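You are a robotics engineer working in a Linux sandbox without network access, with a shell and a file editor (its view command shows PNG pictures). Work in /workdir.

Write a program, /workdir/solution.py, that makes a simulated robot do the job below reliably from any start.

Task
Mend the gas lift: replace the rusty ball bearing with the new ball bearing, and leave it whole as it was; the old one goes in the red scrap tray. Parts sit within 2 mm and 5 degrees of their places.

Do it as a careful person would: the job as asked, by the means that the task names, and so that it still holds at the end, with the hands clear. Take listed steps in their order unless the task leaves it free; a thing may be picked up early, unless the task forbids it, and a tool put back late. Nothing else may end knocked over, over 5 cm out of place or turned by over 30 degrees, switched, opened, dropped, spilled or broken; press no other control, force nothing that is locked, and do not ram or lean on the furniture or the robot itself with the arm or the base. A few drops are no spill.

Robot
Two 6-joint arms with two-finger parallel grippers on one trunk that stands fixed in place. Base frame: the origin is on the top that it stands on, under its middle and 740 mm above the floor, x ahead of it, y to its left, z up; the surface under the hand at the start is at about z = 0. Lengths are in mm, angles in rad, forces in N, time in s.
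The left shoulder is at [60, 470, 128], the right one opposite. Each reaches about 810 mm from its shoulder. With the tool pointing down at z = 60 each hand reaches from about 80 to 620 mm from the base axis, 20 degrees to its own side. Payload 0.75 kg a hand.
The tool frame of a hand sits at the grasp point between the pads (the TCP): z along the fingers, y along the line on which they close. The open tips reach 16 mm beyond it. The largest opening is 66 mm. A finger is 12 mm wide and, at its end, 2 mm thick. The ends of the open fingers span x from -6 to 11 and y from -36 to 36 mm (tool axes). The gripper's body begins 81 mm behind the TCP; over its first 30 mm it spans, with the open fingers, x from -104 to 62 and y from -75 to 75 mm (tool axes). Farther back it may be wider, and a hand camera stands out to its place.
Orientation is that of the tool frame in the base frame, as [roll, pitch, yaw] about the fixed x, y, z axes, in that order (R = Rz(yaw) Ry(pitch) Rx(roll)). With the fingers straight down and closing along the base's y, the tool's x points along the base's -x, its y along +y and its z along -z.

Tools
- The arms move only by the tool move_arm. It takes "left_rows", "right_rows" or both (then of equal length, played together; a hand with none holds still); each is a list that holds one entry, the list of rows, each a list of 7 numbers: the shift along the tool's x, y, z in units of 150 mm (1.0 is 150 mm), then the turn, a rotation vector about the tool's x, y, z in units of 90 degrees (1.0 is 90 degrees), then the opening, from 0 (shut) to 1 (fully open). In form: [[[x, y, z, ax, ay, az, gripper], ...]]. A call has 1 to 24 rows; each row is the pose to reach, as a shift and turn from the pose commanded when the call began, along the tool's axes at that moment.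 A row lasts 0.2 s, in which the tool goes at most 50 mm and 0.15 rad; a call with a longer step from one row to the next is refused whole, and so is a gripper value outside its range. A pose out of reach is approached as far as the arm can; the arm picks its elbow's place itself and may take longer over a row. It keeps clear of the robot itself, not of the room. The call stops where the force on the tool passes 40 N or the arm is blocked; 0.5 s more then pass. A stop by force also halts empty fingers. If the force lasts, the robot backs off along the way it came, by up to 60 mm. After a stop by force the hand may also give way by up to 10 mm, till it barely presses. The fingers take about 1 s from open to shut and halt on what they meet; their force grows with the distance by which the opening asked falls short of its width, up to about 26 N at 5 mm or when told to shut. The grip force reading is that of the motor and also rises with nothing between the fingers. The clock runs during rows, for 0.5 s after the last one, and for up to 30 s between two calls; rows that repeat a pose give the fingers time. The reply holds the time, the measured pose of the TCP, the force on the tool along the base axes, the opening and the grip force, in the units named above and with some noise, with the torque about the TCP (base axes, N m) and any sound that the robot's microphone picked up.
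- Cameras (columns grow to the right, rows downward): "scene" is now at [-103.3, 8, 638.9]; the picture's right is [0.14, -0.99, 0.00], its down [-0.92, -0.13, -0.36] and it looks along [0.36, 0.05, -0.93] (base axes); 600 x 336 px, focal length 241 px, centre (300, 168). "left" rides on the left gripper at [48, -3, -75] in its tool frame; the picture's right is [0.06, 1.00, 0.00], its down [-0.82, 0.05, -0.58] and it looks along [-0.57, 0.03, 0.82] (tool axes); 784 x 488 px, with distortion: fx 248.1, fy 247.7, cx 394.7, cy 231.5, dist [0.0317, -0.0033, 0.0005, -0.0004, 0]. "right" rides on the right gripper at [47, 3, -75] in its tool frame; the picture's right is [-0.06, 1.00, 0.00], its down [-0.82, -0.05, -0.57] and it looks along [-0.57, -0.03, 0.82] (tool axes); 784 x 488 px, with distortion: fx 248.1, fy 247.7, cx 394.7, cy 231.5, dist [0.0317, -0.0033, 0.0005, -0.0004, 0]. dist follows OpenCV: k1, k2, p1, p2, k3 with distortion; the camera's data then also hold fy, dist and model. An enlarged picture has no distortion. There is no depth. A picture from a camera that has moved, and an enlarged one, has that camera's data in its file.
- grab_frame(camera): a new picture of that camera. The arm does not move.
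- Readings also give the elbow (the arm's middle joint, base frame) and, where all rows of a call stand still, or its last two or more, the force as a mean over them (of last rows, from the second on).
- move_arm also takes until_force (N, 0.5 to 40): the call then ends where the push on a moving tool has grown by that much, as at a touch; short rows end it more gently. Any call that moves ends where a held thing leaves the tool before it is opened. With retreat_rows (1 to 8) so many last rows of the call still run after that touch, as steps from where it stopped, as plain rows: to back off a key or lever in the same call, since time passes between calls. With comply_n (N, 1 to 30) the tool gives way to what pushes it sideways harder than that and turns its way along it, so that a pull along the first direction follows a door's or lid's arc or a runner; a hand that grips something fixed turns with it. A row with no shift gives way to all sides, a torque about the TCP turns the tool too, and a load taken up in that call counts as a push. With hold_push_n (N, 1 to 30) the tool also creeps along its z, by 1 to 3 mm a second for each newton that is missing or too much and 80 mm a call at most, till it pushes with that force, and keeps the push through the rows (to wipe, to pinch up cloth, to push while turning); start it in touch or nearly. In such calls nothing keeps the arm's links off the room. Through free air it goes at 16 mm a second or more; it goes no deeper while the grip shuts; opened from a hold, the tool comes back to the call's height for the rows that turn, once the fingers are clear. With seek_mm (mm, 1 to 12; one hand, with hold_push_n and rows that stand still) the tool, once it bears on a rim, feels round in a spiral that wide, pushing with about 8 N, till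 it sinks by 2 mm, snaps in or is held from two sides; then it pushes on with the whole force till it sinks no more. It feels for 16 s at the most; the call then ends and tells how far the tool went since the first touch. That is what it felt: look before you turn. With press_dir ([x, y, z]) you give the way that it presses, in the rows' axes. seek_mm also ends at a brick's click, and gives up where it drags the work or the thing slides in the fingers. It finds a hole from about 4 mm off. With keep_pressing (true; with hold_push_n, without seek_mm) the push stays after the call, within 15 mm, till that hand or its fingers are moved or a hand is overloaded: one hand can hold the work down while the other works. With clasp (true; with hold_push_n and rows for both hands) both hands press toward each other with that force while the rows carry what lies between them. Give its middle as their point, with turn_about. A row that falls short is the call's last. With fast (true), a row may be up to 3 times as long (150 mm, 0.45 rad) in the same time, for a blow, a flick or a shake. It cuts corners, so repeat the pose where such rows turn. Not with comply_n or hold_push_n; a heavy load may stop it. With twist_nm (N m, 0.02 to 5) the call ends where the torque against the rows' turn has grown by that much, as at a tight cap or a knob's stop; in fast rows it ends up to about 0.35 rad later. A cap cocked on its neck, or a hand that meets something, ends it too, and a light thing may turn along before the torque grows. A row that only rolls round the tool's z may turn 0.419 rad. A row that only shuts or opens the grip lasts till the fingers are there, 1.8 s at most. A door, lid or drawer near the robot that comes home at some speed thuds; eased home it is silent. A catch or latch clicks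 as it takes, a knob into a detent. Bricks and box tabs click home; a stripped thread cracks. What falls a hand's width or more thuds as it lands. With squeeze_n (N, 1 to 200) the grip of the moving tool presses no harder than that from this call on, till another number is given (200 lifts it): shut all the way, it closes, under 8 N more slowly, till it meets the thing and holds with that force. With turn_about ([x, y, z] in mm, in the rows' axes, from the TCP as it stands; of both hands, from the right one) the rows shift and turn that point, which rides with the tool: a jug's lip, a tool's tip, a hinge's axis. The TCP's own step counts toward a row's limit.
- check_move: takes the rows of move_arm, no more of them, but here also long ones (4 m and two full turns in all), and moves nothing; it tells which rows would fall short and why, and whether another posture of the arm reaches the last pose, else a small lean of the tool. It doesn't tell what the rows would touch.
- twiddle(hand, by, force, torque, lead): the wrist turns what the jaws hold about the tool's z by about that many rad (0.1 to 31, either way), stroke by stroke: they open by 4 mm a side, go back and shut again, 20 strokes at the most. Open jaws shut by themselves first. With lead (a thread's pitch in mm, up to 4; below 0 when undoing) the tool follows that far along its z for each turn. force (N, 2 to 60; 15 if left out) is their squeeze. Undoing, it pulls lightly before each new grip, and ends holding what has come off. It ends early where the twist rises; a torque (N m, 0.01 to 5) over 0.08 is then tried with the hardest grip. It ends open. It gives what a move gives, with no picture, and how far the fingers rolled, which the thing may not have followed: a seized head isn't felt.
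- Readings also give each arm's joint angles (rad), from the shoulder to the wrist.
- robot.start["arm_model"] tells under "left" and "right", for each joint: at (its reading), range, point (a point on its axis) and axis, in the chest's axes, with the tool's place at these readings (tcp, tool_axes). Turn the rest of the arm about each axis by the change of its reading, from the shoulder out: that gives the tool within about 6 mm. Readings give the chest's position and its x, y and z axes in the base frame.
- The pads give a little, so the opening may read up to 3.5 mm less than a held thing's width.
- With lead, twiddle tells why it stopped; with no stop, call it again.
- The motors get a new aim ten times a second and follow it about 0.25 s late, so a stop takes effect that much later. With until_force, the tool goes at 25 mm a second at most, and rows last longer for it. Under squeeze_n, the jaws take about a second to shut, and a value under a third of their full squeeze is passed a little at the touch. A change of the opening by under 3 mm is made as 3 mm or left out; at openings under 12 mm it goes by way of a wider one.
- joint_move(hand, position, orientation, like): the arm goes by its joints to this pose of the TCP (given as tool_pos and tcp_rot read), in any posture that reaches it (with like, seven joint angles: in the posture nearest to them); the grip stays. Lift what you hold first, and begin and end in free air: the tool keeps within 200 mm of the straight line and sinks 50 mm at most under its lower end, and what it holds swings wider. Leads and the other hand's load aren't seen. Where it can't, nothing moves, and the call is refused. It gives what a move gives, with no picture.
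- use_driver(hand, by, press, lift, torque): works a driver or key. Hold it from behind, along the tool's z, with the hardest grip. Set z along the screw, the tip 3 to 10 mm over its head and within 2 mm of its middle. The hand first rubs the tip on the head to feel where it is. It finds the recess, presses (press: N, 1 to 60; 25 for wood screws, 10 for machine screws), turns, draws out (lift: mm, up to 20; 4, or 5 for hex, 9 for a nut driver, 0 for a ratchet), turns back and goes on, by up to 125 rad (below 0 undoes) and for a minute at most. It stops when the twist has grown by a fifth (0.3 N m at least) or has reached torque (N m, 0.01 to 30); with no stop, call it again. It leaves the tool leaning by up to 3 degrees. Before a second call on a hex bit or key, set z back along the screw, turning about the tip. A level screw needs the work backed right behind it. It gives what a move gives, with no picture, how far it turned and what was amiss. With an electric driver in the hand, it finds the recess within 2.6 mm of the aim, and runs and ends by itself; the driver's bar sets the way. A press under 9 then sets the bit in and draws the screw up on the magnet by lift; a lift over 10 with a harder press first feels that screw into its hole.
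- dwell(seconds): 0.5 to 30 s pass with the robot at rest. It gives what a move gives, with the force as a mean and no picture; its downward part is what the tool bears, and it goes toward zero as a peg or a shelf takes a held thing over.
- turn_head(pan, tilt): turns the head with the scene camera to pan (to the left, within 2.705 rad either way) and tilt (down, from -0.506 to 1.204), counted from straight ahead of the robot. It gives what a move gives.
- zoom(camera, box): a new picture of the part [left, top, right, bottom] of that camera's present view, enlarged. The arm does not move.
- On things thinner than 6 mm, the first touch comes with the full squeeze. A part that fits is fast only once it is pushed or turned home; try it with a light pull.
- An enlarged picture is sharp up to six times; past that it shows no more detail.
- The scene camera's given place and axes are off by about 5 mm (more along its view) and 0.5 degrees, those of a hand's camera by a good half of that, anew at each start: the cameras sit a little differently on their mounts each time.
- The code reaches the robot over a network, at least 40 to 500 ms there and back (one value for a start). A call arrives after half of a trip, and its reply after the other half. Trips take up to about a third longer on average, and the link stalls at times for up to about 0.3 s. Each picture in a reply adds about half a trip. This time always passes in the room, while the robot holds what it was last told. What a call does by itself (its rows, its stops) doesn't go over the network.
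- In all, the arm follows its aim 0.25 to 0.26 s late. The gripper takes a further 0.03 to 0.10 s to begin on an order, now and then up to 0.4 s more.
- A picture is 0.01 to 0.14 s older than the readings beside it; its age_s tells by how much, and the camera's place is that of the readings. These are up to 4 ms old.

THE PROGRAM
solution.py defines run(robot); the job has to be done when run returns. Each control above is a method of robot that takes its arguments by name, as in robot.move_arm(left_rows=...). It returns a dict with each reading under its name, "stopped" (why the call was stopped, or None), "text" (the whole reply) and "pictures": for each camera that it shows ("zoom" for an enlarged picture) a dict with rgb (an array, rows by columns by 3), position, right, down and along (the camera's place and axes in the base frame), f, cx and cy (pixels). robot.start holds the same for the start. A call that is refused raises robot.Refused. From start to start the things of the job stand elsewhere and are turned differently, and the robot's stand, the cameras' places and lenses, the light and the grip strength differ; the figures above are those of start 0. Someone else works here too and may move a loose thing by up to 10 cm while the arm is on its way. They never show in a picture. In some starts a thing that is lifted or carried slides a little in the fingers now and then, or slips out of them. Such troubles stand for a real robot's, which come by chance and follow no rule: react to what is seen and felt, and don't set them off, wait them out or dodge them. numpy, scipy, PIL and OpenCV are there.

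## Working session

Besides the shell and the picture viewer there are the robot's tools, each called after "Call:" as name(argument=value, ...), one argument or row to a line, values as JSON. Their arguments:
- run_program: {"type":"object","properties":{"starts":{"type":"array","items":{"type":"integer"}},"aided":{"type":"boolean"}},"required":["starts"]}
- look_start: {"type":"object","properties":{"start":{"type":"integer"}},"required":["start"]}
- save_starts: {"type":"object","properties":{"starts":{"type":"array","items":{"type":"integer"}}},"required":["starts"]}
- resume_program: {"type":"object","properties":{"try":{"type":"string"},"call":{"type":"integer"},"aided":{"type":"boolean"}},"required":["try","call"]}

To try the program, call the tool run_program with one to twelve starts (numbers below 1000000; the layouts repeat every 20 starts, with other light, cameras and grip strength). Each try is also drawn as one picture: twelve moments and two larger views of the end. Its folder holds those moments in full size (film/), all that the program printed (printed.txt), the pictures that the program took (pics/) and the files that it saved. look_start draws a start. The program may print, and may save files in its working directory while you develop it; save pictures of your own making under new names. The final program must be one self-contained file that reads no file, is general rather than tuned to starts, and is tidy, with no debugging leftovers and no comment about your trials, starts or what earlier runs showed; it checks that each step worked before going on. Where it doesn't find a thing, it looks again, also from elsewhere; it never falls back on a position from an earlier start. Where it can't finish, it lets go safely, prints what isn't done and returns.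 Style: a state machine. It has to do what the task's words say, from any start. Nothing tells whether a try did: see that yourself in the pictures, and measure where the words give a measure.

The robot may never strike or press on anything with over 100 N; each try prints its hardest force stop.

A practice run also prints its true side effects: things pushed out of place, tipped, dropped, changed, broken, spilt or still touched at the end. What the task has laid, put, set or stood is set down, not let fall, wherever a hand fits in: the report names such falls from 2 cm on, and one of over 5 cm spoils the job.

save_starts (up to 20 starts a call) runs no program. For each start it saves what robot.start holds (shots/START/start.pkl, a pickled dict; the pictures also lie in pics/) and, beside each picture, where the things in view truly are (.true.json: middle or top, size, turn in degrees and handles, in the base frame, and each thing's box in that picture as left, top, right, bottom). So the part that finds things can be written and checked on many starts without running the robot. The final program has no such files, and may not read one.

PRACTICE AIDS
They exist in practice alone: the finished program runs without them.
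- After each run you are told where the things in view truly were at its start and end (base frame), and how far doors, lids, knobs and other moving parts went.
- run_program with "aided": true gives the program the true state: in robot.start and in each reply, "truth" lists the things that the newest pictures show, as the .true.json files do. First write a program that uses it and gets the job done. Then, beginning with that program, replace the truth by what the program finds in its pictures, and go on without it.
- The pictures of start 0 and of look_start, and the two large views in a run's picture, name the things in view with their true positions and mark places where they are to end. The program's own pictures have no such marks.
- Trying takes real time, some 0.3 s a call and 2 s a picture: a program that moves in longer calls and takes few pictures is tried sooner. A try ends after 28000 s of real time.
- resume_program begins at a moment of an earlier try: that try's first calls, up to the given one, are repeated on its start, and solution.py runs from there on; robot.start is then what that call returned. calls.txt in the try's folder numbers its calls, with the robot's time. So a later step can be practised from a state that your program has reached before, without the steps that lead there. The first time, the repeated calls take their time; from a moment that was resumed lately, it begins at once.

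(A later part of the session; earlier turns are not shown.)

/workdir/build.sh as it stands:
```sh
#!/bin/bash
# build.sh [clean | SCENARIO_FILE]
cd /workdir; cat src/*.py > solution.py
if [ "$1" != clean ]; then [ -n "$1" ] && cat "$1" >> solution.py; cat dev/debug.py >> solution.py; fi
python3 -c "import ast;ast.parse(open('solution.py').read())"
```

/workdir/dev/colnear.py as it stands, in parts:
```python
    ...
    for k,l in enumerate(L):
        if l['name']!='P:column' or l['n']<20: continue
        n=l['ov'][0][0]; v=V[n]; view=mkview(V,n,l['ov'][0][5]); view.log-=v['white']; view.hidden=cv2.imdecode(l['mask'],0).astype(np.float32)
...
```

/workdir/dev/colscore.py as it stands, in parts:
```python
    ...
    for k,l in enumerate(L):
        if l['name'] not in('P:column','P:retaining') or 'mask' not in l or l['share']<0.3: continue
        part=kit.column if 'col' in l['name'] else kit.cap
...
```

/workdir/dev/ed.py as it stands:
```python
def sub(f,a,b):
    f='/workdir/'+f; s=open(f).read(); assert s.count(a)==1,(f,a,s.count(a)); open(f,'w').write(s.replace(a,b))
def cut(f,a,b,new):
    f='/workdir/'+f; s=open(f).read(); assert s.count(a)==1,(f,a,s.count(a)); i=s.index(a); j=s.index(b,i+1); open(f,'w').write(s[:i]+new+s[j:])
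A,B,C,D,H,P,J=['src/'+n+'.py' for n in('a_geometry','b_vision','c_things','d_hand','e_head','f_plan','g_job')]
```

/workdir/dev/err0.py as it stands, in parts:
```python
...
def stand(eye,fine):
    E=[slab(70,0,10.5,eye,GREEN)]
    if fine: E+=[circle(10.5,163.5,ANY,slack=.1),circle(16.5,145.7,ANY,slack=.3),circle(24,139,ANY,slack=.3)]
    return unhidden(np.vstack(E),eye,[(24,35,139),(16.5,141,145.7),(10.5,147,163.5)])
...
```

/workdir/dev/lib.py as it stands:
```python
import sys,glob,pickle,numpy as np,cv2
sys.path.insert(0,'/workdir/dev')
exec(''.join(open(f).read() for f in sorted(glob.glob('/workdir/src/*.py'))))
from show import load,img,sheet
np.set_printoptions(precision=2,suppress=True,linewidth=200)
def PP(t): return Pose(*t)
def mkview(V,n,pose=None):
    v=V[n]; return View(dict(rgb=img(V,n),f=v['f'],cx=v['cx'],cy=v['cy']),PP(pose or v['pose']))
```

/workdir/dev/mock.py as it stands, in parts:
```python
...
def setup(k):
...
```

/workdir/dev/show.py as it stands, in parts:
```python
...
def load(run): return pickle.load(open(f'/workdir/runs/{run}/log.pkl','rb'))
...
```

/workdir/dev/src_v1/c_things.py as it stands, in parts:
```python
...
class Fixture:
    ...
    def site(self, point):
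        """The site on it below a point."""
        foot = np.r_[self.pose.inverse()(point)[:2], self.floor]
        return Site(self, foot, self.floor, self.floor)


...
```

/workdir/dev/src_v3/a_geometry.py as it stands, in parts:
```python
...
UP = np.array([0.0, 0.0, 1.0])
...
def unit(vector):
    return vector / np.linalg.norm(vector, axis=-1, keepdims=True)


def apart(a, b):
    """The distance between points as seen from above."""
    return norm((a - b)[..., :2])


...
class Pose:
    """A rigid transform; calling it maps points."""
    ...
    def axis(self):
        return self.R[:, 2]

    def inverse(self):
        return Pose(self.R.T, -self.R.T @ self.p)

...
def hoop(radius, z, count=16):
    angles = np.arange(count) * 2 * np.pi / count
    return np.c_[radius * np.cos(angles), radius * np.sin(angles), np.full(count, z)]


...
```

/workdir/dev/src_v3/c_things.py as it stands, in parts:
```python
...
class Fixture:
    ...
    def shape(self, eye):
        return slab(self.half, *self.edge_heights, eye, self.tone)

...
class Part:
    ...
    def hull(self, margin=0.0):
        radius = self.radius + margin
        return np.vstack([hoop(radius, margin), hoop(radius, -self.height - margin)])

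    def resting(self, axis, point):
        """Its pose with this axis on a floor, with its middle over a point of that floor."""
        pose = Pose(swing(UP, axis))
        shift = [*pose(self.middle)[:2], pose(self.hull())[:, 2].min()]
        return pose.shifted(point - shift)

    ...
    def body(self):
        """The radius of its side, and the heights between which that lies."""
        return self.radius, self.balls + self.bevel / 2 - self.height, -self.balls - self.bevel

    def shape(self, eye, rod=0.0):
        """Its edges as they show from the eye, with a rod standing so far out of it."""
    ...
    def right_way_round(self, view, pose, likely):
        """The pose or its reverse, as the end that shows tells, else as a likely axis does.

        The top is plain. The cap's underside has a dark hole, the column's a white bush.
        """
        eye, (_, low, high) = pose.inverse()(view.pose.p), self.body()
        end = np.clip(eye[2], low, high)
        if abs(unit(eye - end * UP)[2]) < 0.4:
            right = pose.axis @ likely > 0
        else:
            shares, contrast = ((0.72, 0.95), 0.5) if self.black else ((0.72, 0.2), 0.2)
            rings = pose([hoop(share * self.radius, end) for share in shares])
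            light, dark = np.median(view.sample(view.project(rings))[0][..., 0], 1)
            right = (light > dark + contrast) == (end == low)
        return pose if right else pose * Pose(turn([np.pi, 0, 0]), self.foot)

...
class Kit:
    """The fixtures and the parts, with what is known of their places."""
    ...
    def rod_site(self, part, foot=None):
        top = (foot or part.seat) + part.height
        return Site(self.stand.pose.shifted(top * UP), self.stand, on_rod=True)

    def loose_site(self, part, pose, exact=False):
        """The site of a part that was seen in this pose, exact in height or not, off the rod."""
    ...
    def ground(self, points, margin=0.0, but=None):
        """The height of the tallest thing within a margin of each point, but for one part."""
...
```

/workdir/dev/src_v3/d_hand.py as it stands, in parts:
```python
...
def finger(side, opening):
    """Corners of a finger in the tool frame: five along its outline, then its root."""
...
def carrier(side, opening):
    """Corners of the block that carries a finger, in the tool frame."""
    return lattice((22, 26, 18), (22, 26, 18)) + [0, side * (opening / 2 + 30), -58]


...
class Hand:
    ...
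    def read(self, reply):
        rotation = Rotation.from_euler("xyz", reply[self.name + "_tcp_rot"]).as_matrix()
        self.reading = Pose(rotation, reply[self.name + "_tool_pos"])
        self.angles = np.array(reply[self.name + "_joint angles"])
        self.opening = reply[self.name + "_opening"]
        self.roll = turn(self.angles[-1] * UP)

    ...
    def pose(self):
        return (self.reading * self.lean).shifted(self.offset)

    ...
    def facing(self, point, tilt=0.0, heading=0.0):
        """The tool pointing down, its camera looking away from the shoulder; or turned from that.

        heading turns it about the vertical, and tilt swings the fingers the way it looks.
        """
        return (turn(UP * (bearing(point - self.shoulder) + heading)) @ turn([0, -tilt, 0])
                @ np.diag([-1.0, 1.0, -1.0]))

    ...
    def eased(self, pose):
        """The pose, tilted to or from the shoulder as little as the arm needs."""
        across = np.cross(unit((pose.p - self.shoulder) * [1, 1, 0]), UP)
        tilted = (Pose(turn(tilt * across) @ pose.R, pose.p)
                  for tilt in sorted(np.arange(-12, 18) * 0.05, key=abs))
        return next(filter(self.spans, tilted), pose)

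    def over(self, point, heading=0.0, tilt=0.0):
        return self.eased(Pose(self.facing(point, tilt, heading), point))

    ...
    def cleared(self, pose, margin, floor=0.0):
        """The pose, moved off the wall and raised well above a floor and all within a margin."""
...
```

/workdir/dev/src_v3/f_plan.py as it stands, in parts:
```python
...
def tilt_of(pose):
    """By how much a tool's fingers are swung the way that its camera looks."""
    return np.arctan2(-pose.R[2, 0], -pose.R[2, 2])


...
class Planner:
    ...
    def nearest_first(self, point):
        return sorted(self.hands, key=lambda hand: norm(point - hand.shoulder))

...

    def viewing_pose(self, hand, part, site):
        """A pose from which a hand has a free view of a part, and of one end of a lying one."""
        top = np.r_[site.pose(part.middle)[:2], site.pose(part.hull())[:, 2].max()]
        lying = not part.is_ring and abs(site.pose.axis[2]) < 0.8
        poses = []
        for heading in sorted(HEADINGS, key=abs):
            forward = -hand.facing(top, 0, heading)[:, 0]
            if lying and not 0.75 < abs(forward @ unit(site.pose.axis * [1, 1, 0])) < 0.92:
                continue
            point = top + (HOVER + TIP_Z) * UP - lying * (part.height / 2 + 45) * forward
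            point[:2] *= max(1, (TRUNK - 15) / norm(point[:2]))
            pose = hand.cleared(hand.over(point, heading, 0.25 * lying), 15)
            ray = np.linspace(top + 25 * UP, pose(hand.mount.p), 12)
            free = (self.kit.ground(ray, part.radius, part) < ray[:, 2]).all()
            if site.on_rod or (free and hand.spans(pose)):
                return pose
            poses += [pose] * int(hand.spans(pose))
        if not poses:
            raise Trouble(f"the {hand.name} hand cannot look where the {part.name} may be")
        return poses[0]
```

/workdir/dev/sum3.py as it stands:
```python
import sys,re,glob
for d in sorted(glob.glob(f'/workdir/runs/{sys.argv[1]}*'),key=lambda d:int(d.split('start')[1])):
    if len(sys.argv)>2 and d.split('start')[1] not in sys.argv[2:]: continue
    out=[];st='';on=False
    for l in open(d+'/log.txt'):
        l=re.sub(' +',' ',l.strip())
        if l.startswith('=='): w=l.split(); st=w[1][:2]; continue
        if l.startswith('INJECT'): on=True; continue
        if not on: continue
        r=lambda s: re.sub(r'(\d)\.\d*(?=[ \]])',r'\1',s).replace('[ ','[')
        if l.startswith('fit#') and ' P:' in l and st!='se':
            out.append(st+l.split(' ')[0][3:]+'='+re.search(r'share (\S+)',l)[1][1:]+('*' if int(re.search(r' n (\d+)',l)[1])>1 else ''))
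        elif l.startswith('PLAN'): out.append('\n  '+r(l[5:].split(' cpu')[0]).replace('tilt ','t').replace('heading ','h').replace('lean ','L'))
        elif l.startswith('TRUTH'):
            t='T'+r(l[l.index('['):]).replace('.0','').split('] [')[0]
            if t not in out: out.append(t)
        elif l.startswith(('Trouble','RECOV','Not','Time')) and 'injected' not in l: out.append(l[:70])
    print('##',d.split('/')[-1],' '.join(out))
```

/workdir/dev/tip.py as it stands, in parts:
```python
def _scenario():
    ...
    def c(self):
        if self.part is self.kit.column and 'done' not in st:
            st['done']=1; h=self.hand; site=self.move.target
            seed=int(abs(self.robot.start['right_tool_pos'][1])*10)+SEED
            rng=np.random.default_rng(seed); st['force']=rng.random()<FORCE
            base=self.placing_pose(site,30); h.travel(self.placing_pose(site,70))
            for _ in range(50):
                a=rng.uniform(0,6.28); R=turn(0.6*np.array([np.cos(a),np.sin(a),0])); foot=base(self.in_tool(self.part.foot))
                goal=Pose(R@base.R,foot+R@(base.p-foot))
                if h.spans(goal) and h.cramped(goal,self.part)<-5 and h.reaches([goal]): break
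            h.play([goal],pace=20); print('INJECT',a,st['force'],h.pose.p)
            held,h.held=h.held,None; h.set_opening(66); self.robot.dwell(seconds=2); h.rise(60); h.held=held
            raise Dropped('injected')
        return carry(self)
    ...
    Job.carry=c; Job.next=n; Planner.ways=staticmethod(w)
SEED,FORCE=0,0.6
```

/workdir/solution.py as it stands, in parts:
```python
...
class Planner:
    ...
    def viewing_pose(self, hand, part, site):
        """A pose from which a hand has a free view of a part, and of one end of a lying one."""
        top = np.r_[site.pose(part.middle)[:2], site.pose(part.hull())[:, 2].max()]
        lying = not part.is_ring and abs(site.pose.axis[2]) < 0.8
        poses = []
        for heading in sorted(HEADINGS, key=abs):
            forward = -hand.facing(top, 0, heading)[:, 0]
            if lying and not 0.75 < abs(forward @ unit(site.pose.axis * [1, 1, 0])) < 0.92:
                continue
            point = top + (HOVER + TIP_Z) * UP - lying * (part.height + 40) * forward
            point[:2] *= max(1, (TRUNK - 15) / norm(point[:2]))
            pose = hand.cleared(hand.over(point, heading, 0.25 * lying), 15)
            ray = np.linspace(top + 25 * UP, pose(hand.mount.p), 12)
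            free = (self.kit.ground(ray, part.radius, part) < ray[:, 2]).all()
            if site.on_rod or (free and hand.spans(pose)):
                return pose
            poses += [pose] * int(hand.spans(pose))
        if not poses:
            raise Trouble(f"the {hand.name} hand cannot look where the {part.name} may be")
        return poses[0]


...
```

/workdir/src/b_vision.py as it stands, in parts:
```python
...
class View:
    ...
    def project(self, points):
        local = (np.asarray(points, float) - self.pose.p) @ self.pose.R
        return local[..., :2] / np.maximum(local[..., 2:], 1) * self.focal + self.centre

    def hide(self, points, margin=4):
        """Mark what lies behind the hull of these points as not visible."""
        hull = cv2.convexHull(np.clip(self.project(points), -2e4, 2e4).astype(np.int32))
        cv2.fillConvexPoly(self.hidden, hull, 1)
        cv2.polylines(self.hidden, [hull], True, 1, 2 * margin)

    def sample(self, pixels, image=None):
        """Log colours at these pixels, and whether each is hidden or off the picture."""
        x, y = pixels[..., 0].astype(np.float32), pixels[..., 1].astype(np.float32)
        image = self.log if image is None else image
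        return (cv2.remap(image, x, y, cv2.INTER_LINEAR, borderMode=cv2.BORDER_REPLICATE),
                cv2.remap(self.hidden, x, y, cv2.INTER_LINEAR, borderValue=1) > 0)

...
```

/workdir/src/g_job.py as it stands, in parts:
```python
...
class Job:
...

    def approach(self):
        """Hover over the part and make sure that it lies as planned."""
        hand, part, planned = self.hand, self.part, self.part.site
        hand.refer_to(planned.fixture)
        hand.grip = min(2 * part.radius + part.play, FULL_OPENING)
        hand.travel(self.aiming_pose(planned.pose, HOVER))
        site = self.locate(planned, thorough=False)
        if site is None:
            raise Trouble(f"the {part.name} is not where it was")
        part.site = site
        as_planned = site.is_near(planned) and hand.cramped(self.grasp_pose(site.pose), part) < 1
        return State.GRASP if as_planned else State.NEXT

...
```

View /workdir/m.png

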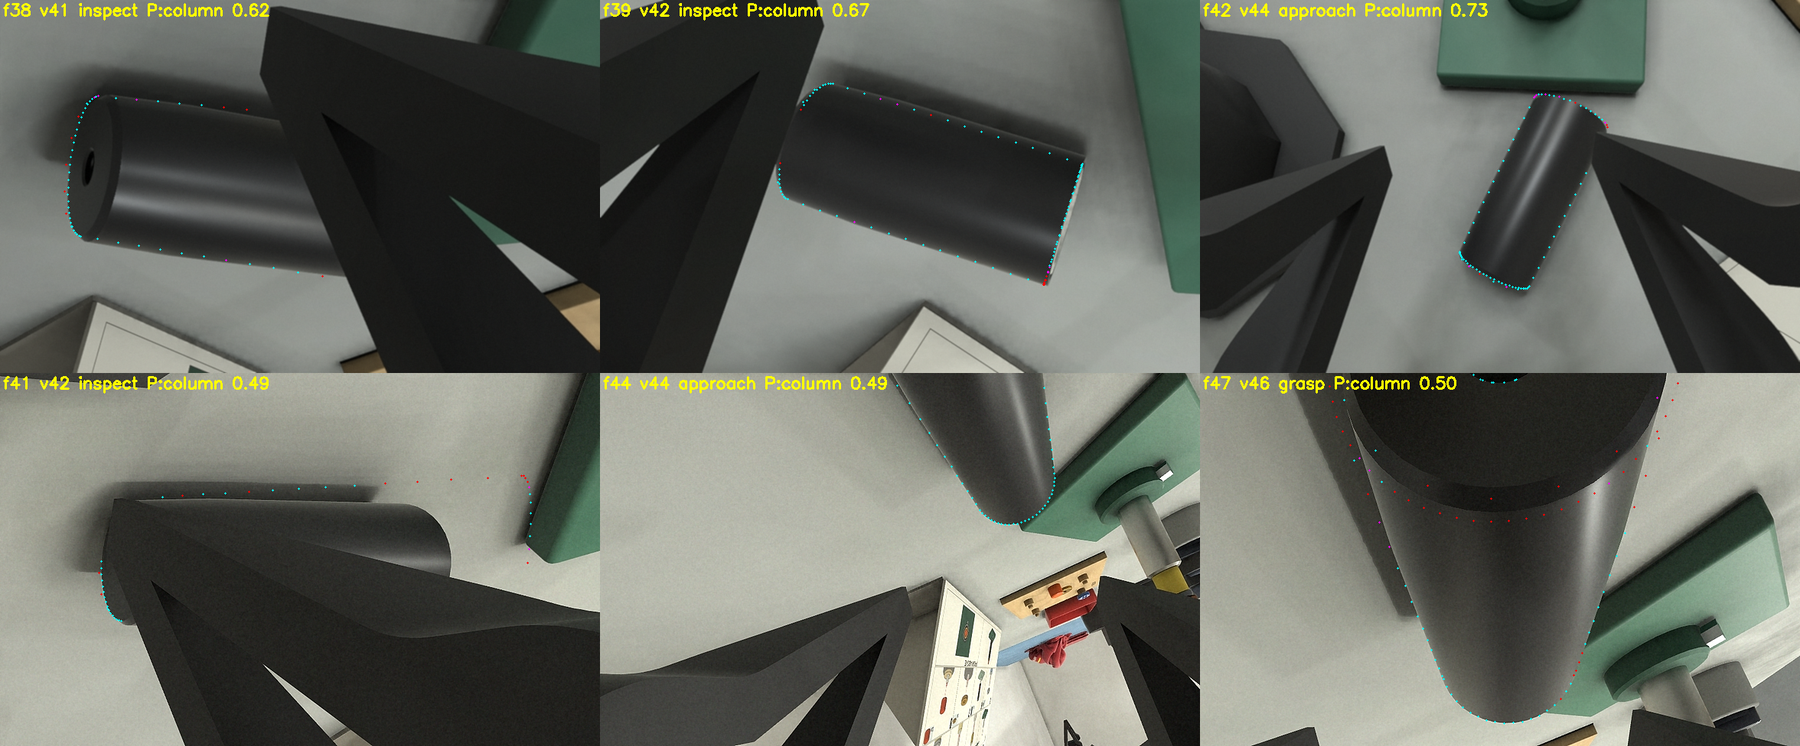

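```bash
cd /workdir && cat > /tmp/e.py <<'EOF'
import sys; sys.path.insert(0,'/workdir/dev')
from ed import *
sub(P,"lying * (part.height + 40) * forward","lying * (part.height / 2 + 45) * forward")
sub(P,"""            pose = hand.cleared(hand.over(point, heading, 0.25 * lying), 15)
""","""            pose = hand.cleared(hand.eased(Pose(hand.facing(top, 0.55 * lying, heading), point)), 15)
""")
EOF
python3 /tmp/e.py; cat dev/mock.py | head -40; cd dev; python3 - <<'EOF'
from lib import *
L,V=load('040_start10')
for n in(44,45,46):
    t=PP(V[n]['tool']); print(n,t.p,np.degrees(tilt_of(t)),t.axis,PP(V[n]['sites']['column'][0]).p,PP(V[n]['sites']['column'][0]).axis)
EOF
```

```text
from lib import *
import time
class Mock:
    class Refused(Exception): pass
    def __init__(s,k):
        s.start=pickle.load(open(f'/workdir/shots/{k}/start.pkl','rb')); s.n=0
    def check_move(s,**k): s.n+=1; return {'text':'ok'}
    def turn_head(s,**k): pass
    def grab_frame(s,**k): return s.start
    def zoom(s,camera,box): return {'pictures':{'zoom':s.start['pictures'][camera]}}
def setup(k):
    Hand.rest=lambda s:None
    r=Mock(k); j=Job(r); kit=j.kit
    j.head.overview(0,1)
    for f in kit.fixtures: f.pose=j.head.find_fixture(f)
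    kit.easel=j.head.find_easel(kit.board); j.hands[0].wall=j.head.find_wall(j.hands[0].shoulder)
    for p in kit.parts: p.site=kit.rod_site(p)
    peg=min(kit.board.pose(PEGS),key=lambda p:p[0]-p[1])
    kit.new.site=Site(kit.new.resting(UP,peg+22*UP),kit.board)
    return r,j,kit
def desc(m):
    h,T,s=m.hand,m.tool,m.target
    return f"{h.name[0]}{np.degrees(tilt_of(T)):.0f}/{np.degrees(wrapped(bearing(np.cross(T.R[:,1],UP))-bearing(T.p-h.shoulder))):.0f}>{s.fixture.name[:2] if s.fixture else s.pose.p[:2].astype(int)}"
if __name__=='__main__':
  for k in range(20):
    r,j,kit=setup(k); out=[]; t=time.time()
    while (p:=kit.next_part()):
        m=j.planner.plan(p)
        if not m: out.append(p.name+' FAIL'); break
        out.append(p.name[:3]+':'+desc(m)); p.site=m.target
    print(k,' '.join(out).replace('/0>','>').replace('/-0>','>'),r.n,'%.1fs'%(time.time()-t))
44 [ 231.52 -398.93  117.3 ] 46.74161944620959 [-0.12  0.75 -0.65] [ 211.5  -418.63   33.82] [-0.11 -0.99  0.1 ]
45 [ 233.31 -394.22  106.22] 49.88357641310666 [-0.25  0.76 -0.6 ] [ 209.37 -426.55   25.53] [ 0.06 -1.    0.02]
46 [ 237.15 -396.66   78.1 ] 48.69687997027426 [-0.24  0.75 -0.62] [ 210.78 -424.39   27.83] [ 0.06 -1.    0.04]
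```

```bash
cd /workdir && cat > dev/viewgeo.py <<'EOF'
from mock import *
import inspect,textwrap,re
src=open('/workdir/src/f_plan.py').read(); src=textwrap.dedent(src[src.index('    def viewing_pose'):])
S=[setup(k) for k in range(0,20,2)]
for tilt,back in((.25,45),(.4,45),(.55,45),(.55,30),(.7,30)):
    ns=dict(globals()); exec(src.replace('0.55 * lying',f'{tilt} * lying').replace('/ 2 + 45',f'/ 2 + {back}'),ns); f=ns['viewing_pose']
    rng=np.random.default_rng(0); out={'col':[],'ret':[]}
    for r,j,kit in S:
        for trial in range(24):
            for p in kit.parts:
                if p is not kit.new: p.site=kit.rod_site(p)
            p=[kit.cap,kit.column][trial%2]
            if p is kit.column: kit.cap.site=kit.brass.site=None
            a=rng.uniform(0,6.28); axis=np.array([np.cos(a),np.sin(a),0]); p.site=None
            while True:
                pt=kit.stand.pose.p+np.r_[rng.normal(0,130,2),0]; pose=p.resting(axis,pt)
                g=kit.ground(np.linspace(pose(p.middle),pose(p.hull()),5),0.5,p).ravel()
                if g.max()==g.min() and g.max()<15 and np.hypot(*pt[:2])>130 and pt[0]>-50 and pose(p.hull())[:,1].min()>j.hands[0].wall and apart(pt,j.hands[0].shoulder)>150: break
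            p.site=site=kit.loose_site(p,p.resting(axis,pt+g.max()*UP)); h=j.planner.nearest_first(pt)[0]
            try: T=f(j.planner,h,p,site)
            except Trouble: out[p.name[:3]].append((0,0)); continue
            v=h.lens; v.pose=T*h.mount; v.hidden[:]=0
            for side in(-1,1): v.hide(T(finger(side,66))); v.hide(T(carrier(side,66)))
            eye=site.pose.inverse()(v.pose.p); E=p.shape(eye); hid=v.sample(v.project(site.pose(E[:,:3]))[None])[1]
            out[p.name[:3]].append((1-hid.mean(),abs(unit(eye-np.clip(eye[2],-p.height,0)*UP)[2])))
    print(tilt,back,*[f"{k}: vis {np.percentile(np.array(o)[:,0],[2,10,50])} end {np.percentile(np.array(o)[:,1],[2,10,25,50])}" for k,o in out.items()])
EOF
cd dev && python3 viewgeo.py
```

```text
0.25 45 col: vis [0.91 1.   1.  ] end [0.27 0.34 0.39 0.43] ret: vis [1. 1. 1.] end [0.35 0.37 0.44 0.5 ]
0.4 45 col: vis [0.9 1.  1. ] end [0.31 0.4  0.44 0.47] ret: vis [1. 1. 1.] end [0.38 0.42 0.47 0.55]
0.55 45 col: vis [0.71 1.   1.  ] end [0.36 0.43 0.47 0.51] ret: vis [1. 1. 1.] end [0.42 0.44 0.52 0.6 ]
0.55 30 col: vis [0.5  0.95 1.  ] end [0.35 0.4  0.43 0.47] ret: vis [1. 1. 1.] end [0.37 0.4  0.47 0.56]
0.7 30 col: vis [0.5  0.92 1.  ] end [0.36 0.42 0.46 0.5 ] ret: vis [0.31 0.86 1.  ] end [0.41 0.44 0.5  0.6 ]
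```

```bash
cd /workdir && cat > /tmp/e.py <<'EOF'
import sys; sys.path.insert(0,'/workdir/dev')
from ed import *
sub(P,"hand.cleared(hand.eased(Pose(hand.facing(top, 0.55 * lying, heading), point)), 15)","hand.cleared(hand.eased(Pose(hand.facing(top, lying / 2, heading), point)), 15)")
sub(C,"if abs(unit(eye - end * UP)[2]) < 0.4:","if abs(unit(eye - end * UP)[2]) < 0.33:")
EOF
python3 /tmp/e.py; cd dev; python3 - <<'EOF'
from lib import *
kit=Kit()
for d in sorted(glob.glob('/workdir/runs/0[2-4]*/log.pkl')):
    run=d.split('/')[-2]
    if run[:3] not in('023','024','029','030','039','040','041'): continue
    txt=open(d.replace('pkl','txt')).read()
    if 'lean 9' not in txt and 'lean 8' not in txt: continue
    L,V=load(run); out=[]
    for k,l in enumerate(L):
        if l['name'] not in('P:column','P:retaining') or l['share']<0.65 or l['state'] not in('inspect','approach'): continue
        part=kit.column if 'col' in l['name'] else kit.cap; pose=PP(l['pose'])
        if abs(pose.axis[2])>.5: continue
        n=l['ov'][0][0]; view=mkview(V,n,l['ov'][0][5])
        eye,(_,low,high)=pose.inverse()(view.pose.p),part.body(); end=np.clip(eye[2],low,high); g=abs(unit(eye-end*UP)[2])
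        if not .2<g<.42: continue
        shares=(0.72,0.95) if part.black else (0.72,0.2)
        a,b=np.median(view.sample(view.project(pose([hoop(s*part.radius,end) for s in shares])))[0][...,0],1)
        out.append(f"{part.name[:3]} {g:.2f}:{a-b:.2f}")
    if out: print(run,' | '.join(out))
EOF
```

```text
023_start4 col 0.37:0.67 | col 0.39:0.76 | col 0.41:0.81
023_start6 col 0.36:0.83
024_start8 ret 0.42:0.06 | ret 0.37:0.45
029_start11 col 0.31:0.90 | col 0.29:0.90
039_start58 col 0.41:0.87 | col 0.30:0.93 | col 0.33:0.86 | col 0.31:0.85 | col 0.31:0.86 | col 0.31:1.00 | col 0.31:0.98 | col 0.33:0.89 | col 0.37:0.91 | col 0.33:0.84
```

```bash
cd /workdir && sed -i 's/R=turn(0.6\*/R=turn(1.05*/; s/base=self.placing_pose(site,30); h.travel(self.placing_pose(site,70))/base=self.placing_pose(site,45); h.travel(self.placing_pose(site,90))/; s/SEED,FORCE=0,0.6/SEED,FORCE=1,0.5/' dev/tip.py && ./build.sh dev/tip.py && awk 'length>100' src/*.py
```

```text
(no output)
```

Call:
run_program(
  starts=[1,2,4,7,8,12,17,18],
  aided=true,
)

```text
start 1: the program ran to its end; ended at 263 s after 197 calls; force stops 0; side effects: none; picture: runs/042_start1/film.png
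truly, at the start (base frame, mm): gas lift stand middle [204.0, -151.0, 79.0], turned -124.0 degrees; new ball bearing middle [204.0, 125.0, 27.0], turned -89.0 degrees; lift column middle [204.0, -151.0, 88.0], turned -124.0 degrees; brass end washer middle [204.0, -151.0, 143.0], turned -124.0 degrees; retaining cap middle [204.0, -151.0, 156.0], turned -124.0 degrees; scrap tray top [236.0, 268.0, 4.0], turned -87.0 degrees; gas lift leaflet middle [473.0, 53.0, 133.0], turned -94.0 degrees; red scrap tray middle [236.0, 268.0, 18.0], turned -87.0 degrees; bearing board middle [255.0, 76.0, 14.0], turned -89.0 degrees
truly, at the end (base frame, mm): gas lift stand middle [204.0, -151.0, 79.0], turned -124.0 degrees; rod bumper middle [204.0, -152.0, 107.0], turned -124.0 degrees; new ball bearing middle [204.0, 125.0, 27.0], turned -89.0 degrees; bright race washer middle [203.0, -152.0, 134.0], turned -126.0 degrees; lift column middle [238.0, -375.0, 53.0], turned 83.0 degrees; brass end washer middle [239.0, 69.0, 15.0], turned -116.0 degrees; retaining cap middle [254.0, 9.0, 21.0], turned -121.0 degrees; scrap tray top [236.0, 268.0, 4.0], turned -87.0 degrees; red scrap tray middle [236.0, 268.0, 18.0], turned -87.0 degrees
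INJECT 0.8670095451788598 True [ 382.47 -322.51   84.49]
Trouble in CARRY: injected
RECOVERED real 308 s

start 2: the program ran to its end; ended at 203 s after 154 calls; force stops 0; side effects: none; picture: runs/042_start2/film.png
truly, at the start (base frame, mm): gas lift stand middle [104.0, -193.0, 79.0], turned -129.0 degrees; new ball bearing middle [152.0, 75.0, 27.0], turned -92.0 degrees; lift column middle [104.0, -193.0, 88.0], turned -129.0 degrees; brass end washer middle [104.0, -193.0, 143.0], turned -129.0 degrees; retaining cap middle [104.0, -193.0, 156.0], turned -129.0 degrees; scrap tray top [180.0, 228.0, 4.0], turned -96.0 degrees; gas lift leaflet middle [415.0, -28.0, 133.0], turned -88.0 degrees; red scrap tray middle [180.0, 228.0, 18.0], turned -96.0 degrees
truly, at the end (base frame, mm): gas lift stand middle [104.0, -193.0, 79.0], turned -129.0 degrees; rod bumper middle [104.0, -193.0, 107.0], turned -129.0 degrees; new ball bearing middle [152.0, 76.0, 27.0], turned -92.0 degrees; bright race washer middle [104.0, -193.0, 134.0], turned -129.0 degrees; lift column middle [199.0, -297.0, 25.0], turned -34.0 degrees; brass end washer middle [185.0, 15.0, 15.0], turned -133.0 degrees; retaining cap middle [197.0, -43.0, 21.0], turned -136.0 degrees; scrap tray top [180.0, 228.0, 4.0], turned -96.0 degrees; bearing board middle [200.0, 23.0, 14.0], turned -92.0 degrees; red scrap tray middle [180.0, 228.0, 18.0], turned -96.0 degrees; gas lift leaflet middle [415.0, -28.0, 133.0], turned -88.0 degrees
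Trouble in CARRY: the column slipped out of the fingers
Trouble in INSPECT: the right arm was stopped on its way
RECOVERED real 279 s

start 4: the program ran to its end; ended at 1230 s after 799 calls; force stops 2, the hardest at 59 N; side effects: none; picture: runs/042_start4/film.png
truly, at the start (base frame, mm): gas lift stand middle [267.0, -285.0, 79.0], turned -111.0 degrees; new ball bearing middle [191.0, 12.0, 27.0], turned -83.0 degrees; lift column middle [267.0, -285.0, 88.0], turned -111.0 degrees; brass end washer middle [267.0, -285.0, 143.0], turned -111.0 degrees; retaining cap middle [267.0, -285.0, 156.0], turned -111.0 degrees; scrap tray top [227.0, 173.0, 4.0], turned -88.0 degrees; gas lift leaflet middle [470.0, -72.0, 133.0], turned -90.0 degrees
truly, at the end (base frame, mm): gas lift stand middle [267.0, -285.0, 79.0], turned -111.0 degrees; rod bumper middle [267.0, -285.0, 107.0], turned -111.0 degrees; dark race washer middle [267.0, -285.0, 120.0], turned -111.0 degrees; new ball bearing middle [192.0, 13.0, 27.0], turned -83.0 degrees; bright race washer middle [267.0, -285.0, 134.0], turned -110.0 degrees; lift column middle [129.0, -190.0, 53.0], turned -77.0 degrees; brass end washer middle [233.0, -36.0, 15.0], turned -82.0 degrees; retaining cap middle [254.0, -96.0, 21.0], turned -87.0 degrees; rusty ball bearing middle [267.0, -285.0, 127.0], turned -111.0 degrees; scrap tray top [227.0, 173.0, 4.0], turned -88.0 degrees; bearing board middle [247.0, -31.0, 14.0], turned -83.0 degrees; gas lift leaflet middle [470.0, -72.0, 133.0], turned -90.0 degrees; red scrap tray middle [227.0, 173.0, 18.0], turned -88.0 degrees
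Trouble in APPROACH: the right arm fell short
Trouble in GRASP: the right hand met something
Trouble in INSPECT: the right arm fell short
Trouble in APPROACH: the right arm fell short
Trouble in GRASP: the column is no longer there
RECOVERED real 1347 s

start 7: the program ran to its end; ended at 646 s after 492 calls; force stops 1, the hardest at 52 N; side effects: none; picture: runs/042_start7/film.png
truly, at the start (base frame, mm): gas lift stand middle [73.0, -264.0, 79.0], turned -102.0 degrees; new ball bearing middle [109.0, 67.0, 27.0], turned -94.0 degrees; lift column middle [73.0, -264.0, 88.0], turned -102.0 degrees; brass end washer middle [73.0, -264.0, 143.0], turned -102.0 degrees; retaining cap middle [73.0, -264.0, 156.0], turned -102.0 degrees; scrap tray top [136.0, 223.0, 4.0], turned -89.0 degrees; red scrap tray middle [136.0, 223.0, 18.0], turned -89.0 degrees
truly, at the end (base frame, mm): gas lift stand middle [73.0, -264.0, 79.0], turned -102.0 degrees; rod bumper middle [73.0, -264.0, 107.0], turned -102.0 degrees; new ball bearing middle [109.0, 67.0, 27.0], turned -94.0 degrees; bright race washer middle [73.0, -264.0, 134.0], turned -101.0 degrees; lift column middle [284.0, -436.0, 53.0], turned -150.0 degrees; brass end washer middle [141.0, 8.0, 15.0], turned -107.0 degrees; retaining cap middle [152.0, -56.0, 21.0], turned -109.0 degrees; scrap tray top [136.0, 223.0, 4.0], turned -89.0 degrees; red scrap tray middle [136.0, 223.0, 18.0], turned -89.0 degrees
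Trouble in INSPECT: the right arm was stopped on its way
Trouble in INSPECT: it found no way there; nothing moved
Trouble in INSPECT: the right arm was stopped on its way
Trouble in INSPECT: the right arm fell short
Trouble in CARRY: the column slipped out of the fingers
RECOVERED real 580 s

start 8: the program ran to its end; ended at 253 s after 210 calls; force stops 0; side effects: none; picture: runs/042_start8/film.png
truly, at the start (base frame, mm): gas lift stand middle [151.0, -248.0, 79.0], turned -68.0 degrees; new ball bearing middle [100.0, 15.0, 27.0], turned -90.0 degrees; lift column middle [151.0, -248.0, 88.0], turned -68.0 degrees; brass end washer middle [151.0, -248.0, 143.0], turned -68.0 degrees; retaining cap middle [151.0, -248.0, 156.0], turned -68.0 degrees; scrap tray top [123.0, 168.0, 4.0], turned -77.0 degrees
truly, at the end (base frame, mm): gas lift stand middle [151.0, -248.0, 79.0], turned -68.0 degrees; rod bumper middle [151.0, -248.0, 107.0], turned -68.0 degrees; new ball bearing middle [100.0, 15.0, 27.0], turned -90.0 degrees; bright race washer middle [151.0, -248.0, 134.0], turned -68.0 degrees; lift column middle [298.0, -432.0, 53.0], turned -137.0 degrees; brass end washer middle [146.0, -47.0, 15.0], turned -57.0 degrees; retaining cap middle [153.0, -105.0, 21.0], turned -59.0 degrees; scrap tray top [123.0, 168.0, 4.0], turned -77.0 degrees; gas lift leaflet middle [375.0, -22.0, 133.0], turned -91.0 degrees
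INJECT 0.5873221822428942 True [ 324.02 -436.64   86.07]
Trouble in CARRY: injected
RECOVERED real 310 s

start 12: the program ran to its end; ended at 202 s after 153 calls; force stops 0; side effects: none; picture: runs/042_start12/film.png
truly, at the start (base frame, mm): gas lift stand middle [169.0, -305.0, 79.0], turned -159.0 degrees; new ball bearing middle [147.0, 16.0, 27.0], turned -89.0 degrees; lift column middle [169.0, -305.0, 88.0], turned -159.0 degrees; brass end washer middle [169.0, -305.0, 143.0], turned -159.0 degrees; retaining cap middle [169.0, -305.0, 156.0], turned -159.0 degrees; scrap tray top [111.0, 166.0, 4.0], turned -93.0 degrees; gas lift leaflet middle [419.0, -76.0, 133.0], turned -94.0 degrees
truly, at the end (base frame, mm): gas lift stand middle [169.0, -305.0, 79.0], turned -159.0 degrees; new ball bearing middle [147.0, 16.0, 27.0], turned -89.0 degrees; bright race washer middle [169.0, -305.0, 134.0], turned -160.0 degrees; lift column middle [15.0, -234.0, 53.0], turned 161.0 degrees; brass end washer middle [180.0, -41.0, 15.0], turned -138.0 degrees; retaining cap middle [197.0, -101.0, 21.0], turned -143.0 degrees; scrap tray top [111.0, 166.0, 4.0], turned -93.0 degrees; bearing board middle [198.0, -33.0, 14.0], turned -89.0 degrees; gas lift leaflet middle [419.0, -76.0, 133.0], turned -94.0 degrees; red scrap tray middle [111.0, 166.0, 18.0], turned -93.0 degrees
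INJECT 0.3400865196259928 True [ 367.38 -447.29   87.81]
Trouble in CARRY: injected
RECOVERED real 250 s

start 17: the program ran to its end; ended at 265 s after 194 calls; force stops 0; side effects: none; picture: runs/042_start17/film.png
truly, at the start (base frame, mm): gas lift stand middle [260.0, -303.0, 79.0], turned -108.0 degrees; new ball bearing middle [199.0, -40.0, 27.0], turned -94.0 degrees; lift column middle [260.0, -303.0, 88.0], turned -108.0 degrees; brass end washer middle [260.0, -303.0, 143.0], turned -108.0 degrees; retaining cap middle [260.0, -303.0, 156.0], turned -108.0 degrees; scrap tray top [198.0, 121.0, 4.0], turned -88.0 degrees; gas lift leaflet middle [474.0, -115.0, 133.0], turned -89.0 degrees
truly, at the end (base frame, mm): gas lift stand middle [260.0, -303.0, 79.0], turned -108.0 degrees; rod bumper middle [261.0, -303.0, 107.0], turned -108.0 degrees; new ball bearing middle [199.0, -40.0, 27.0], turned -94.0 degrees; bright race washer middle [261.0, -303.0, 134.0], turned -108.0 degrees; lift column middle [245.0, -538.0, 53.0], turned 179.0 degrees; brass end washer middle [227.0, -101.0, 15.0], turned -81.0 degrees; retaining cap middle [238.0, -161.0, 21.0], turned -86.0 degrees; scrap tray top [198.0, 121.0, 4.0], turned -88.0 degrees
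INJECT 0.6523366525779377 False [ 329.   -533.24   85.21]
Trouble in CARRY: injected
RECOVERED real 290 s

start 18: the program ran to its end; ended at 195 s after 157 calls; force stops 0; side effects: none; picture: runs/042_start18/film.png
truly, at the start (base frame, mm): gas lift stand middle [129.0, -306.0, 79.0], turned -86.0 degrees; new ball bearing middle [156.0, -14.0, 27.0], turned -100.0 degrees; lift column middle [129.0, -306.0, 88.0], turned -86.0 degrees; brass end washer middle [129.0, -306.0, 143.0], turned -86.0 degrees; retaining cap middle [129.0, -306.0, 156.0], turned -86.0 degrees; scrap tray top [186.0, 183.0, 4.0], turned -110.0 degrees; gas lift leaflet middle [422.0, -78.0, 133.0], turned -88.0 degrees; bearing board middle [196.0, -72.0, 14.0], turned -100.0 degrees; red scrap tray middle [186.0, 183.0, 18.0], turned -110.0 degrees
truly, at the end (base frame, mm): gas lift stand middle [129.0, -306.0, 79.0], turned -86.0 degrees; rod bumper middle [129.0, -306.0, 107.0], turned -86.0 degrees; new ball bearing middle [156.0, -15.0, 27.0], turned -100.0 degrees; bright race washer middle [129.0, -306.0, 134.0], turned -86.0 degrees; lift column middle [321.0, -435.0, 53.0], turned -118.0 degrees; brass end washer middle [180.0, -75.0, 15.0], turned -79.0 degrees; retaining cap middle [185.0, -139.0, 21.0], turned -82.0 degrees; scrap tray top [186.0, 183.0, 4.0], turned -110.0 degrees; gas lift leaflet middle [422.0, -78.0, 133.0], turned -88.0 degrees; bearing board middle [196.0, -72.0, 14.0], turned -100.0 degrees; red scrap tray middle [186.0, 183.0, 18.0], turned -110.0 degrees
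INJECT 0.2165222490644375 True [ 295.19 -488.58   88.32]
Trouble in CARRY: injected
RECOVERED real 241 s
```

```bash
cd /workdir && python3 dev/sum3.py 042 | cut -c1-260
```

```text
## 042_start1 T[392, -232, 25] 90 [-9, 59] in#39=.75* in#40=.74* 
  right t-30 h107 from [360 -213 23] L91 to [260 -390 105] L0 None ap#41=.88 gr#42=.91 li#43=.87 li#44=.89 in#45=.56 in#46=.71* in#47=.50 in#48=.67* T[238, -375, 53] 180 [0, 105] RECOVERED
## 042_start2 
## 042_start4 T[148, -153, 25] 90 [-4, 54] in#38=.72* 
  right t50 h-126 from [108 -123 29 ] L87 to [119 -250 105] L0 None ap#40=.51 ap#41=.73* 
  right t50 h-125 from [118 -125 23] L90 to [119 -250 105] L0 None ap#43=.60 ap#44=.67* Trouble in GRASP: the right hand met something Trouble in INSPECT: the right arm fell short in#49=.71* in#52=.64* in#54=.66* 
  right t-35 h-122 from [170 -181 23] L90 to [59 -210 105] L0 None Trouble in APPROACH: the right arm was stopped on its way in#57=.31* in#61=.68* in#62=.66* in#63=.77* 
  right t30 h60 from [181 -214 23] L95 to [7 -210 23] L90 None ap#64=.72 
  right t50 h-125 from [115 -136 30] L86 to [119 -250 105] L0 None ap#65=.69 Trouble in NEXT: the right arm fell short in#66=.50* in#67=.74* in#68=.70* 
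  right t50 h-126 from [113 -138 29] L87 to [119 -250 105] L0 None ap#69=.71 Trouble in GRASP: the right hand met something Trouble in INSPECT: the right arm fell short in#73=.73* in#76=.35* in#78=.47* in#79=.74* in#80=.79* 
  right t50 h-124 from [115 -143 32 ] L85 to [119 -250 105] L0 None ap#81=.37 ap#82=.70* 
  right t50 h-126 from [106 -144 32] L85 to [119 -250 105] L0 None ap#83=.72 Trouble in GRASP: the right hand met something Trouble in INSPECT: the right arm fell short in#87=.42* in#89=.74* in#91=.71* in#94=.29* in#97=.28* in#100=.38* in#105=.74* in#108=.37* 
  right t30 h62 from [183 -228 23] L97 to [7 -210 23] L90 None ap#113=.62 
  right t50 h-122 from [118 -145 37] L83 to [119 -250 105] L0 None ap#114=.39 ap#115=.73* 
  right t50 h-126 from [106 -143 32] L85 to [119 -250 105] L0 None ap#116=.69 Trouble in GRASP: the right hand met something Trouble in INSPECT: the right arm was stopped on its way in#120=.36* in#122=.72* in#124=.63* in#127=.27* in#131=.73* in#134=.72* in#137
  right t50 h-127 from [105 -117 23] L91 to [119 -250 105] L0 None Trouble in APPROACH: the right arm fell short in#149=.36* in#153=.52* in#155=.66* in#158=.29* in#160=.68* in#161=.77* 
  right t50 h-124 from [113 -146 30] L86 to [119 -250 105] L0 None ap#162=.52 ap#163=.70* 
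  right t50 h-126 from [105 -147 32] L85 to [119 -250 105] L0 None ap#164=.72 Trouble in GRASP: the right hand met something Trouble in INSPECT: the right arm fell short in#168=.38* in#170=.72* in#172=.75* in#175=.27* in#178=.67* in#179=.76* 
  right t50 h-124 from [116 -144 30] L86 to [119 -250 105] L0 None ap#180=.56 ap#181=.69* 
  right t50 h-126 from [105 -143 30] L87 to [119 -250 105] L0 None Trouble in APPROACH: the right arm fell short in#182=.50* in#183=.60* in#184=.65* 
  right t30 h59 from [183 -223 23 ] L97 to [7 -210 23] L90 None ap#185=.71 gr#186=.60 li#187=.36 li#188=.57* li#189=.63 in#190=.67* T[60, -171, 25] 90 [-8, 58] 
  right t50 h-95 from [4 -206 29 ] L87 to [119 -250 105] L0 None ap#191=.65 gr#192=.42 Trouble in GRASP: the column is no longer there in#193=.66* 
  right t50 h-95 from [5 -206 28] L87 to [119 -250 105] L0 None ap#194=.61 gr#195=.49 li#196=.26 li#197=.64* li#198=.64 in#199=.10 in#200=.45* in#201=.57 in#202=.63* in#203=.53 in#204=.62* T[129, -190, 53] 180 [0, 105] RECOVERED
## 042_start7 T[190, -393, 25] 90 [-6, 56] in#38=.78* in#39=.69* in#40=.68* 
  right t-15 h88 from [203 -457 24] L89 to [275 -397 23] L90 None ap#41=.80 
  right t50 h92 from [210 -455 23] L92 to [259 -390 105] L0 None ap#42=.60 ap#43=.55* gr#44=.69 Trouble in GRASP: the right hand met something Trouble in INSPECT: the right arm fell short in#48=.67* in#49=.66* 
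  right t50 h90 from [203 -457 24] L89 to [259 -390 105] L0 None ap#50=.61 
  right t50 h90 from [205 -455 23] L90 to [259 -390 105] L0 None ap#51=.60 gr#52=.71 Trouble in GRASP: the right hand met something in#53=.74* 
  right t50 h91 from [203 -457 24 ] L90 to [259 -390 105] L0 None ap#54=.70 gr#55=.71 Trouble in GRASP: the right hand met something Trouble in INSPECT: the right arm was stopped on its way in#59=.51* Trouble in INSPECT: the right arm was stopped on its way Tr
  right t40 h-100 from [173 -354 23] L90 to [275 -397 23] L90 None ap#71=.72 
  right t50 h87 from [208 -446 25] L89 to [259 -390 105] L0 None ap#72=.65 
  right t50 h90 from [205 -455 23] L90 to [259 -390 105] L0 None ap#73=.64 gr#74=.69 li#75=.66 Trouble in CARRY: the column slipped out of the fingers T[207, -410, 25] 90 [-7, 57] in#78=.70* in#79=.71* 
  right t50 h111 from [231 -469 23] L90 to [279 -450 105] L0 None ap#80=.68 gr#81=.67 li#82=.74 li#83=.72 in#84=.69 T[284, -436, 53] 0 [0, 105] RECOVERED
## 042_start8 T[405, -343, 25] 90 [-6, 57] in#37=.69* in#38=.67* 
  right t-30 h-59 from [357 -307 23] L92 to [284 -437 23] L90 None ap#39=.63 
  right t-35 h-61 from [345 -301 23] L93 to [284 -437 23] L90 None ap#40=.84 
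  right t-35 h-61 from [342 -302 25] L89 to [284 -437 23] L90 None ap#41=.87 gr#42=.85 li#43=.87 li#44=.89 in#45=.71* in#46=.69* T[304, -507, 25] 90 [-9, 59] 
  right t50 h95 from [289 -558 27] L88 to [280 -430 105] L0 None ap#47=.49 ap#48=.34* 
  right t50 h93 from [281 -546 27] L88 to [280 -430 105] L0 None ap#49=.58 ap#50=.55* 
  right t50 h91 from [283 -536 28] L87 to [280 -430 105] L0 None ap#51=.56 ap#52=.44* gr#53=.44 li#54=.31 li#55=.78* li#56=.84 in#57=.68 T[298, -432, 53] 0 [0, 105] RECOVERED
## 042_start12 T[339, -419, 25] 90 [-8, 58] in#38=.77* 
  right t50 h105 from [362 -479 23] L91 to [20 -250 105] L0 None ap#39=.30 ap#40=.73* 
  right t50 h109 from [381 -487 23] L91 to [20 -250 105] L0 None ap#41=.81 gr#42=.79 li#43=.72 li#44=.73 in#45=.72 T[15, -234, 53] 0 [0, 105] RECOVERED
## 042_start17 T[426, -416, 25] 90 [1, 49] in#38=.75* in#39=.75* in#40=.75* 
  right t-25 h119 from [404 -380 23] L92 to [260 -549 105] L0 None ap#41=.86 gr#42=.84 li#43=.82 li#44=.81 in#45=.63 in#46=.45 in#47=.64* T[245, -538, 53] 180 [0, 105] RECOVERED
## 042_start18 T[319, -491, 25] 90 [-8, 58] in#37=.72* in#38=.73* 
  right t50 h-81 from [316 -436 23] L92 to [279 -449 105] L0 None ap#39=.66 gr#40=.65 li#41=.29 li#42=.58* li#43=.79 in#44=.20 in#45=.65* in#46=.55 in#47=.66* T[321, -435, 53] 180 [0, 105] RECOVERED
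```

```bash
cd /workdir && python3 dev/show.py 4 042_start1 39 40 042_start17 40 042_start18 38 042_start4 38 042_start7 44 52 74; awk '/fit#43 /{f=1} /fit#48 /{f=0} f' runs/042_start7/log.txt | grep -v "mv check\|fit#4[5-7]" | awk '{$1=$1};1' | sed -E 's/(\.[0-9])[0-9]([] ])/\1\2/g' | cut -c1-165 | head -32
```

```text
fit#43 P:column [45] share 0.5 moved [ 15.0 -48.2 -82.5] [83.9 32.9 0. ] at [ 205.5 -454.9 22.9] lean 90 n 74 col [0.0 0. ]
== grasp column call 223
224 mv r 4 [31.5 0.8 33.8] -> [242.7, -462.4, 73.9] F [1.8, -0.5, 1.7] o 61.9
225 mv r 2 [ 0.6 -0.3 -7.0] -> [242.4, -465.7, 74.2] F [1.1, -0.7, -1.5] o 61.9
226 mv r 2 [-0.4 -3.3 -4.2] -> [246.7, -467.6, 76.3] F [-3.7, 1.2, 0.4] o 61.9
227 mv r 2 [-0.6 4.0 5.2] -> [243.8, -466.3, 75.7] F [3.5, -1.9, -1.2] o 61.9
miss [ 1. -0.5 0.0] 8
fit#44 P:column [46] share 0.6 moved [-0.5 0.6 -0.1] [-0.1 -0.0 -0.1] at [ 205.1 -454.4 23.6] lean 90 n 1 col [0.0 0.0]
229 mv r 8 [-16.3 5.2 89.0] -> [203.3, -414.8, 40.5] F [3.7, -1.7, -1.0] o 61.9
230 mv r 3 [-1.0 0.4 15.7] -> [203.0, -414.4, 40.5] F [0.4, -0.5, -0.9] o 61.9
231 mv r 3 [-1.2 0.0 14.3] -> [203.3, -414.5, 40.2] F [1.8, -1.5, -0.3] o 61.9
Trouble in GRASP: the right hand met something
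== recover column call 231
232 mv r 1 [0. 0. 0.] -> [203.5, -413.8, 39.9] F [1.1, -1.5, 0.4] o 61.9
233 mv r 9 [-73.9 36.4 -77.1] -> [203.7, -417.3, 149.3] F [0.2, 0.0, -3.4] o 61.9
miss [-0.2 3.5 0.9] 1
== inspect column call 233
234 mv r 24 [ 48.1 40.6 -54.3 ] -> [199.0, -498.4, 169.0] F [1.8, 0.8, 1.6] o 66.0
235 mv r 21 [ 8.6 -13.3 34.4 ] -> [187.2, -509.7, 134.7] F [-1.2, -0.3, 2.3] o 66.0
236 mv r 15 [ -84.5 30.2 -127.3] -> [160.7, -490.4, 281.2] F [-0.7, 1.8, -3.1] o 66.0
miss [ 26.5 -19.3 26.9] 1
237 mv joint [ 299.9 -470.1 307.9] [297.6, -471.4, 302.3]
Trouble in INSPECT: the right arm fell short
== recover column call 237
238 mv r 1 [0. 0. 0.] -> [297.8, -471.4, 302.4] F [-2.9, -0.7, -2.7] o 66.0
239 mv r 4 [ 0.8 0.2 -31.3] -> [298.2, -470.7, 333.6] F [-3.0, -0.8, -3.2] o 66.0
miss [-0.4 -0.7 -1.2] 1
== next column call 239
== search column call 239
240 mv r 4 [-3.7 12.0 31.1] -> [304.9, -459.6, 303.2] F [3.9, -0.5, 2.5] o 66.0
TRUTH lift column [190.0, -393.0, 25.0] 90 [-6.0, 56.0]
== inspect column call 241
```

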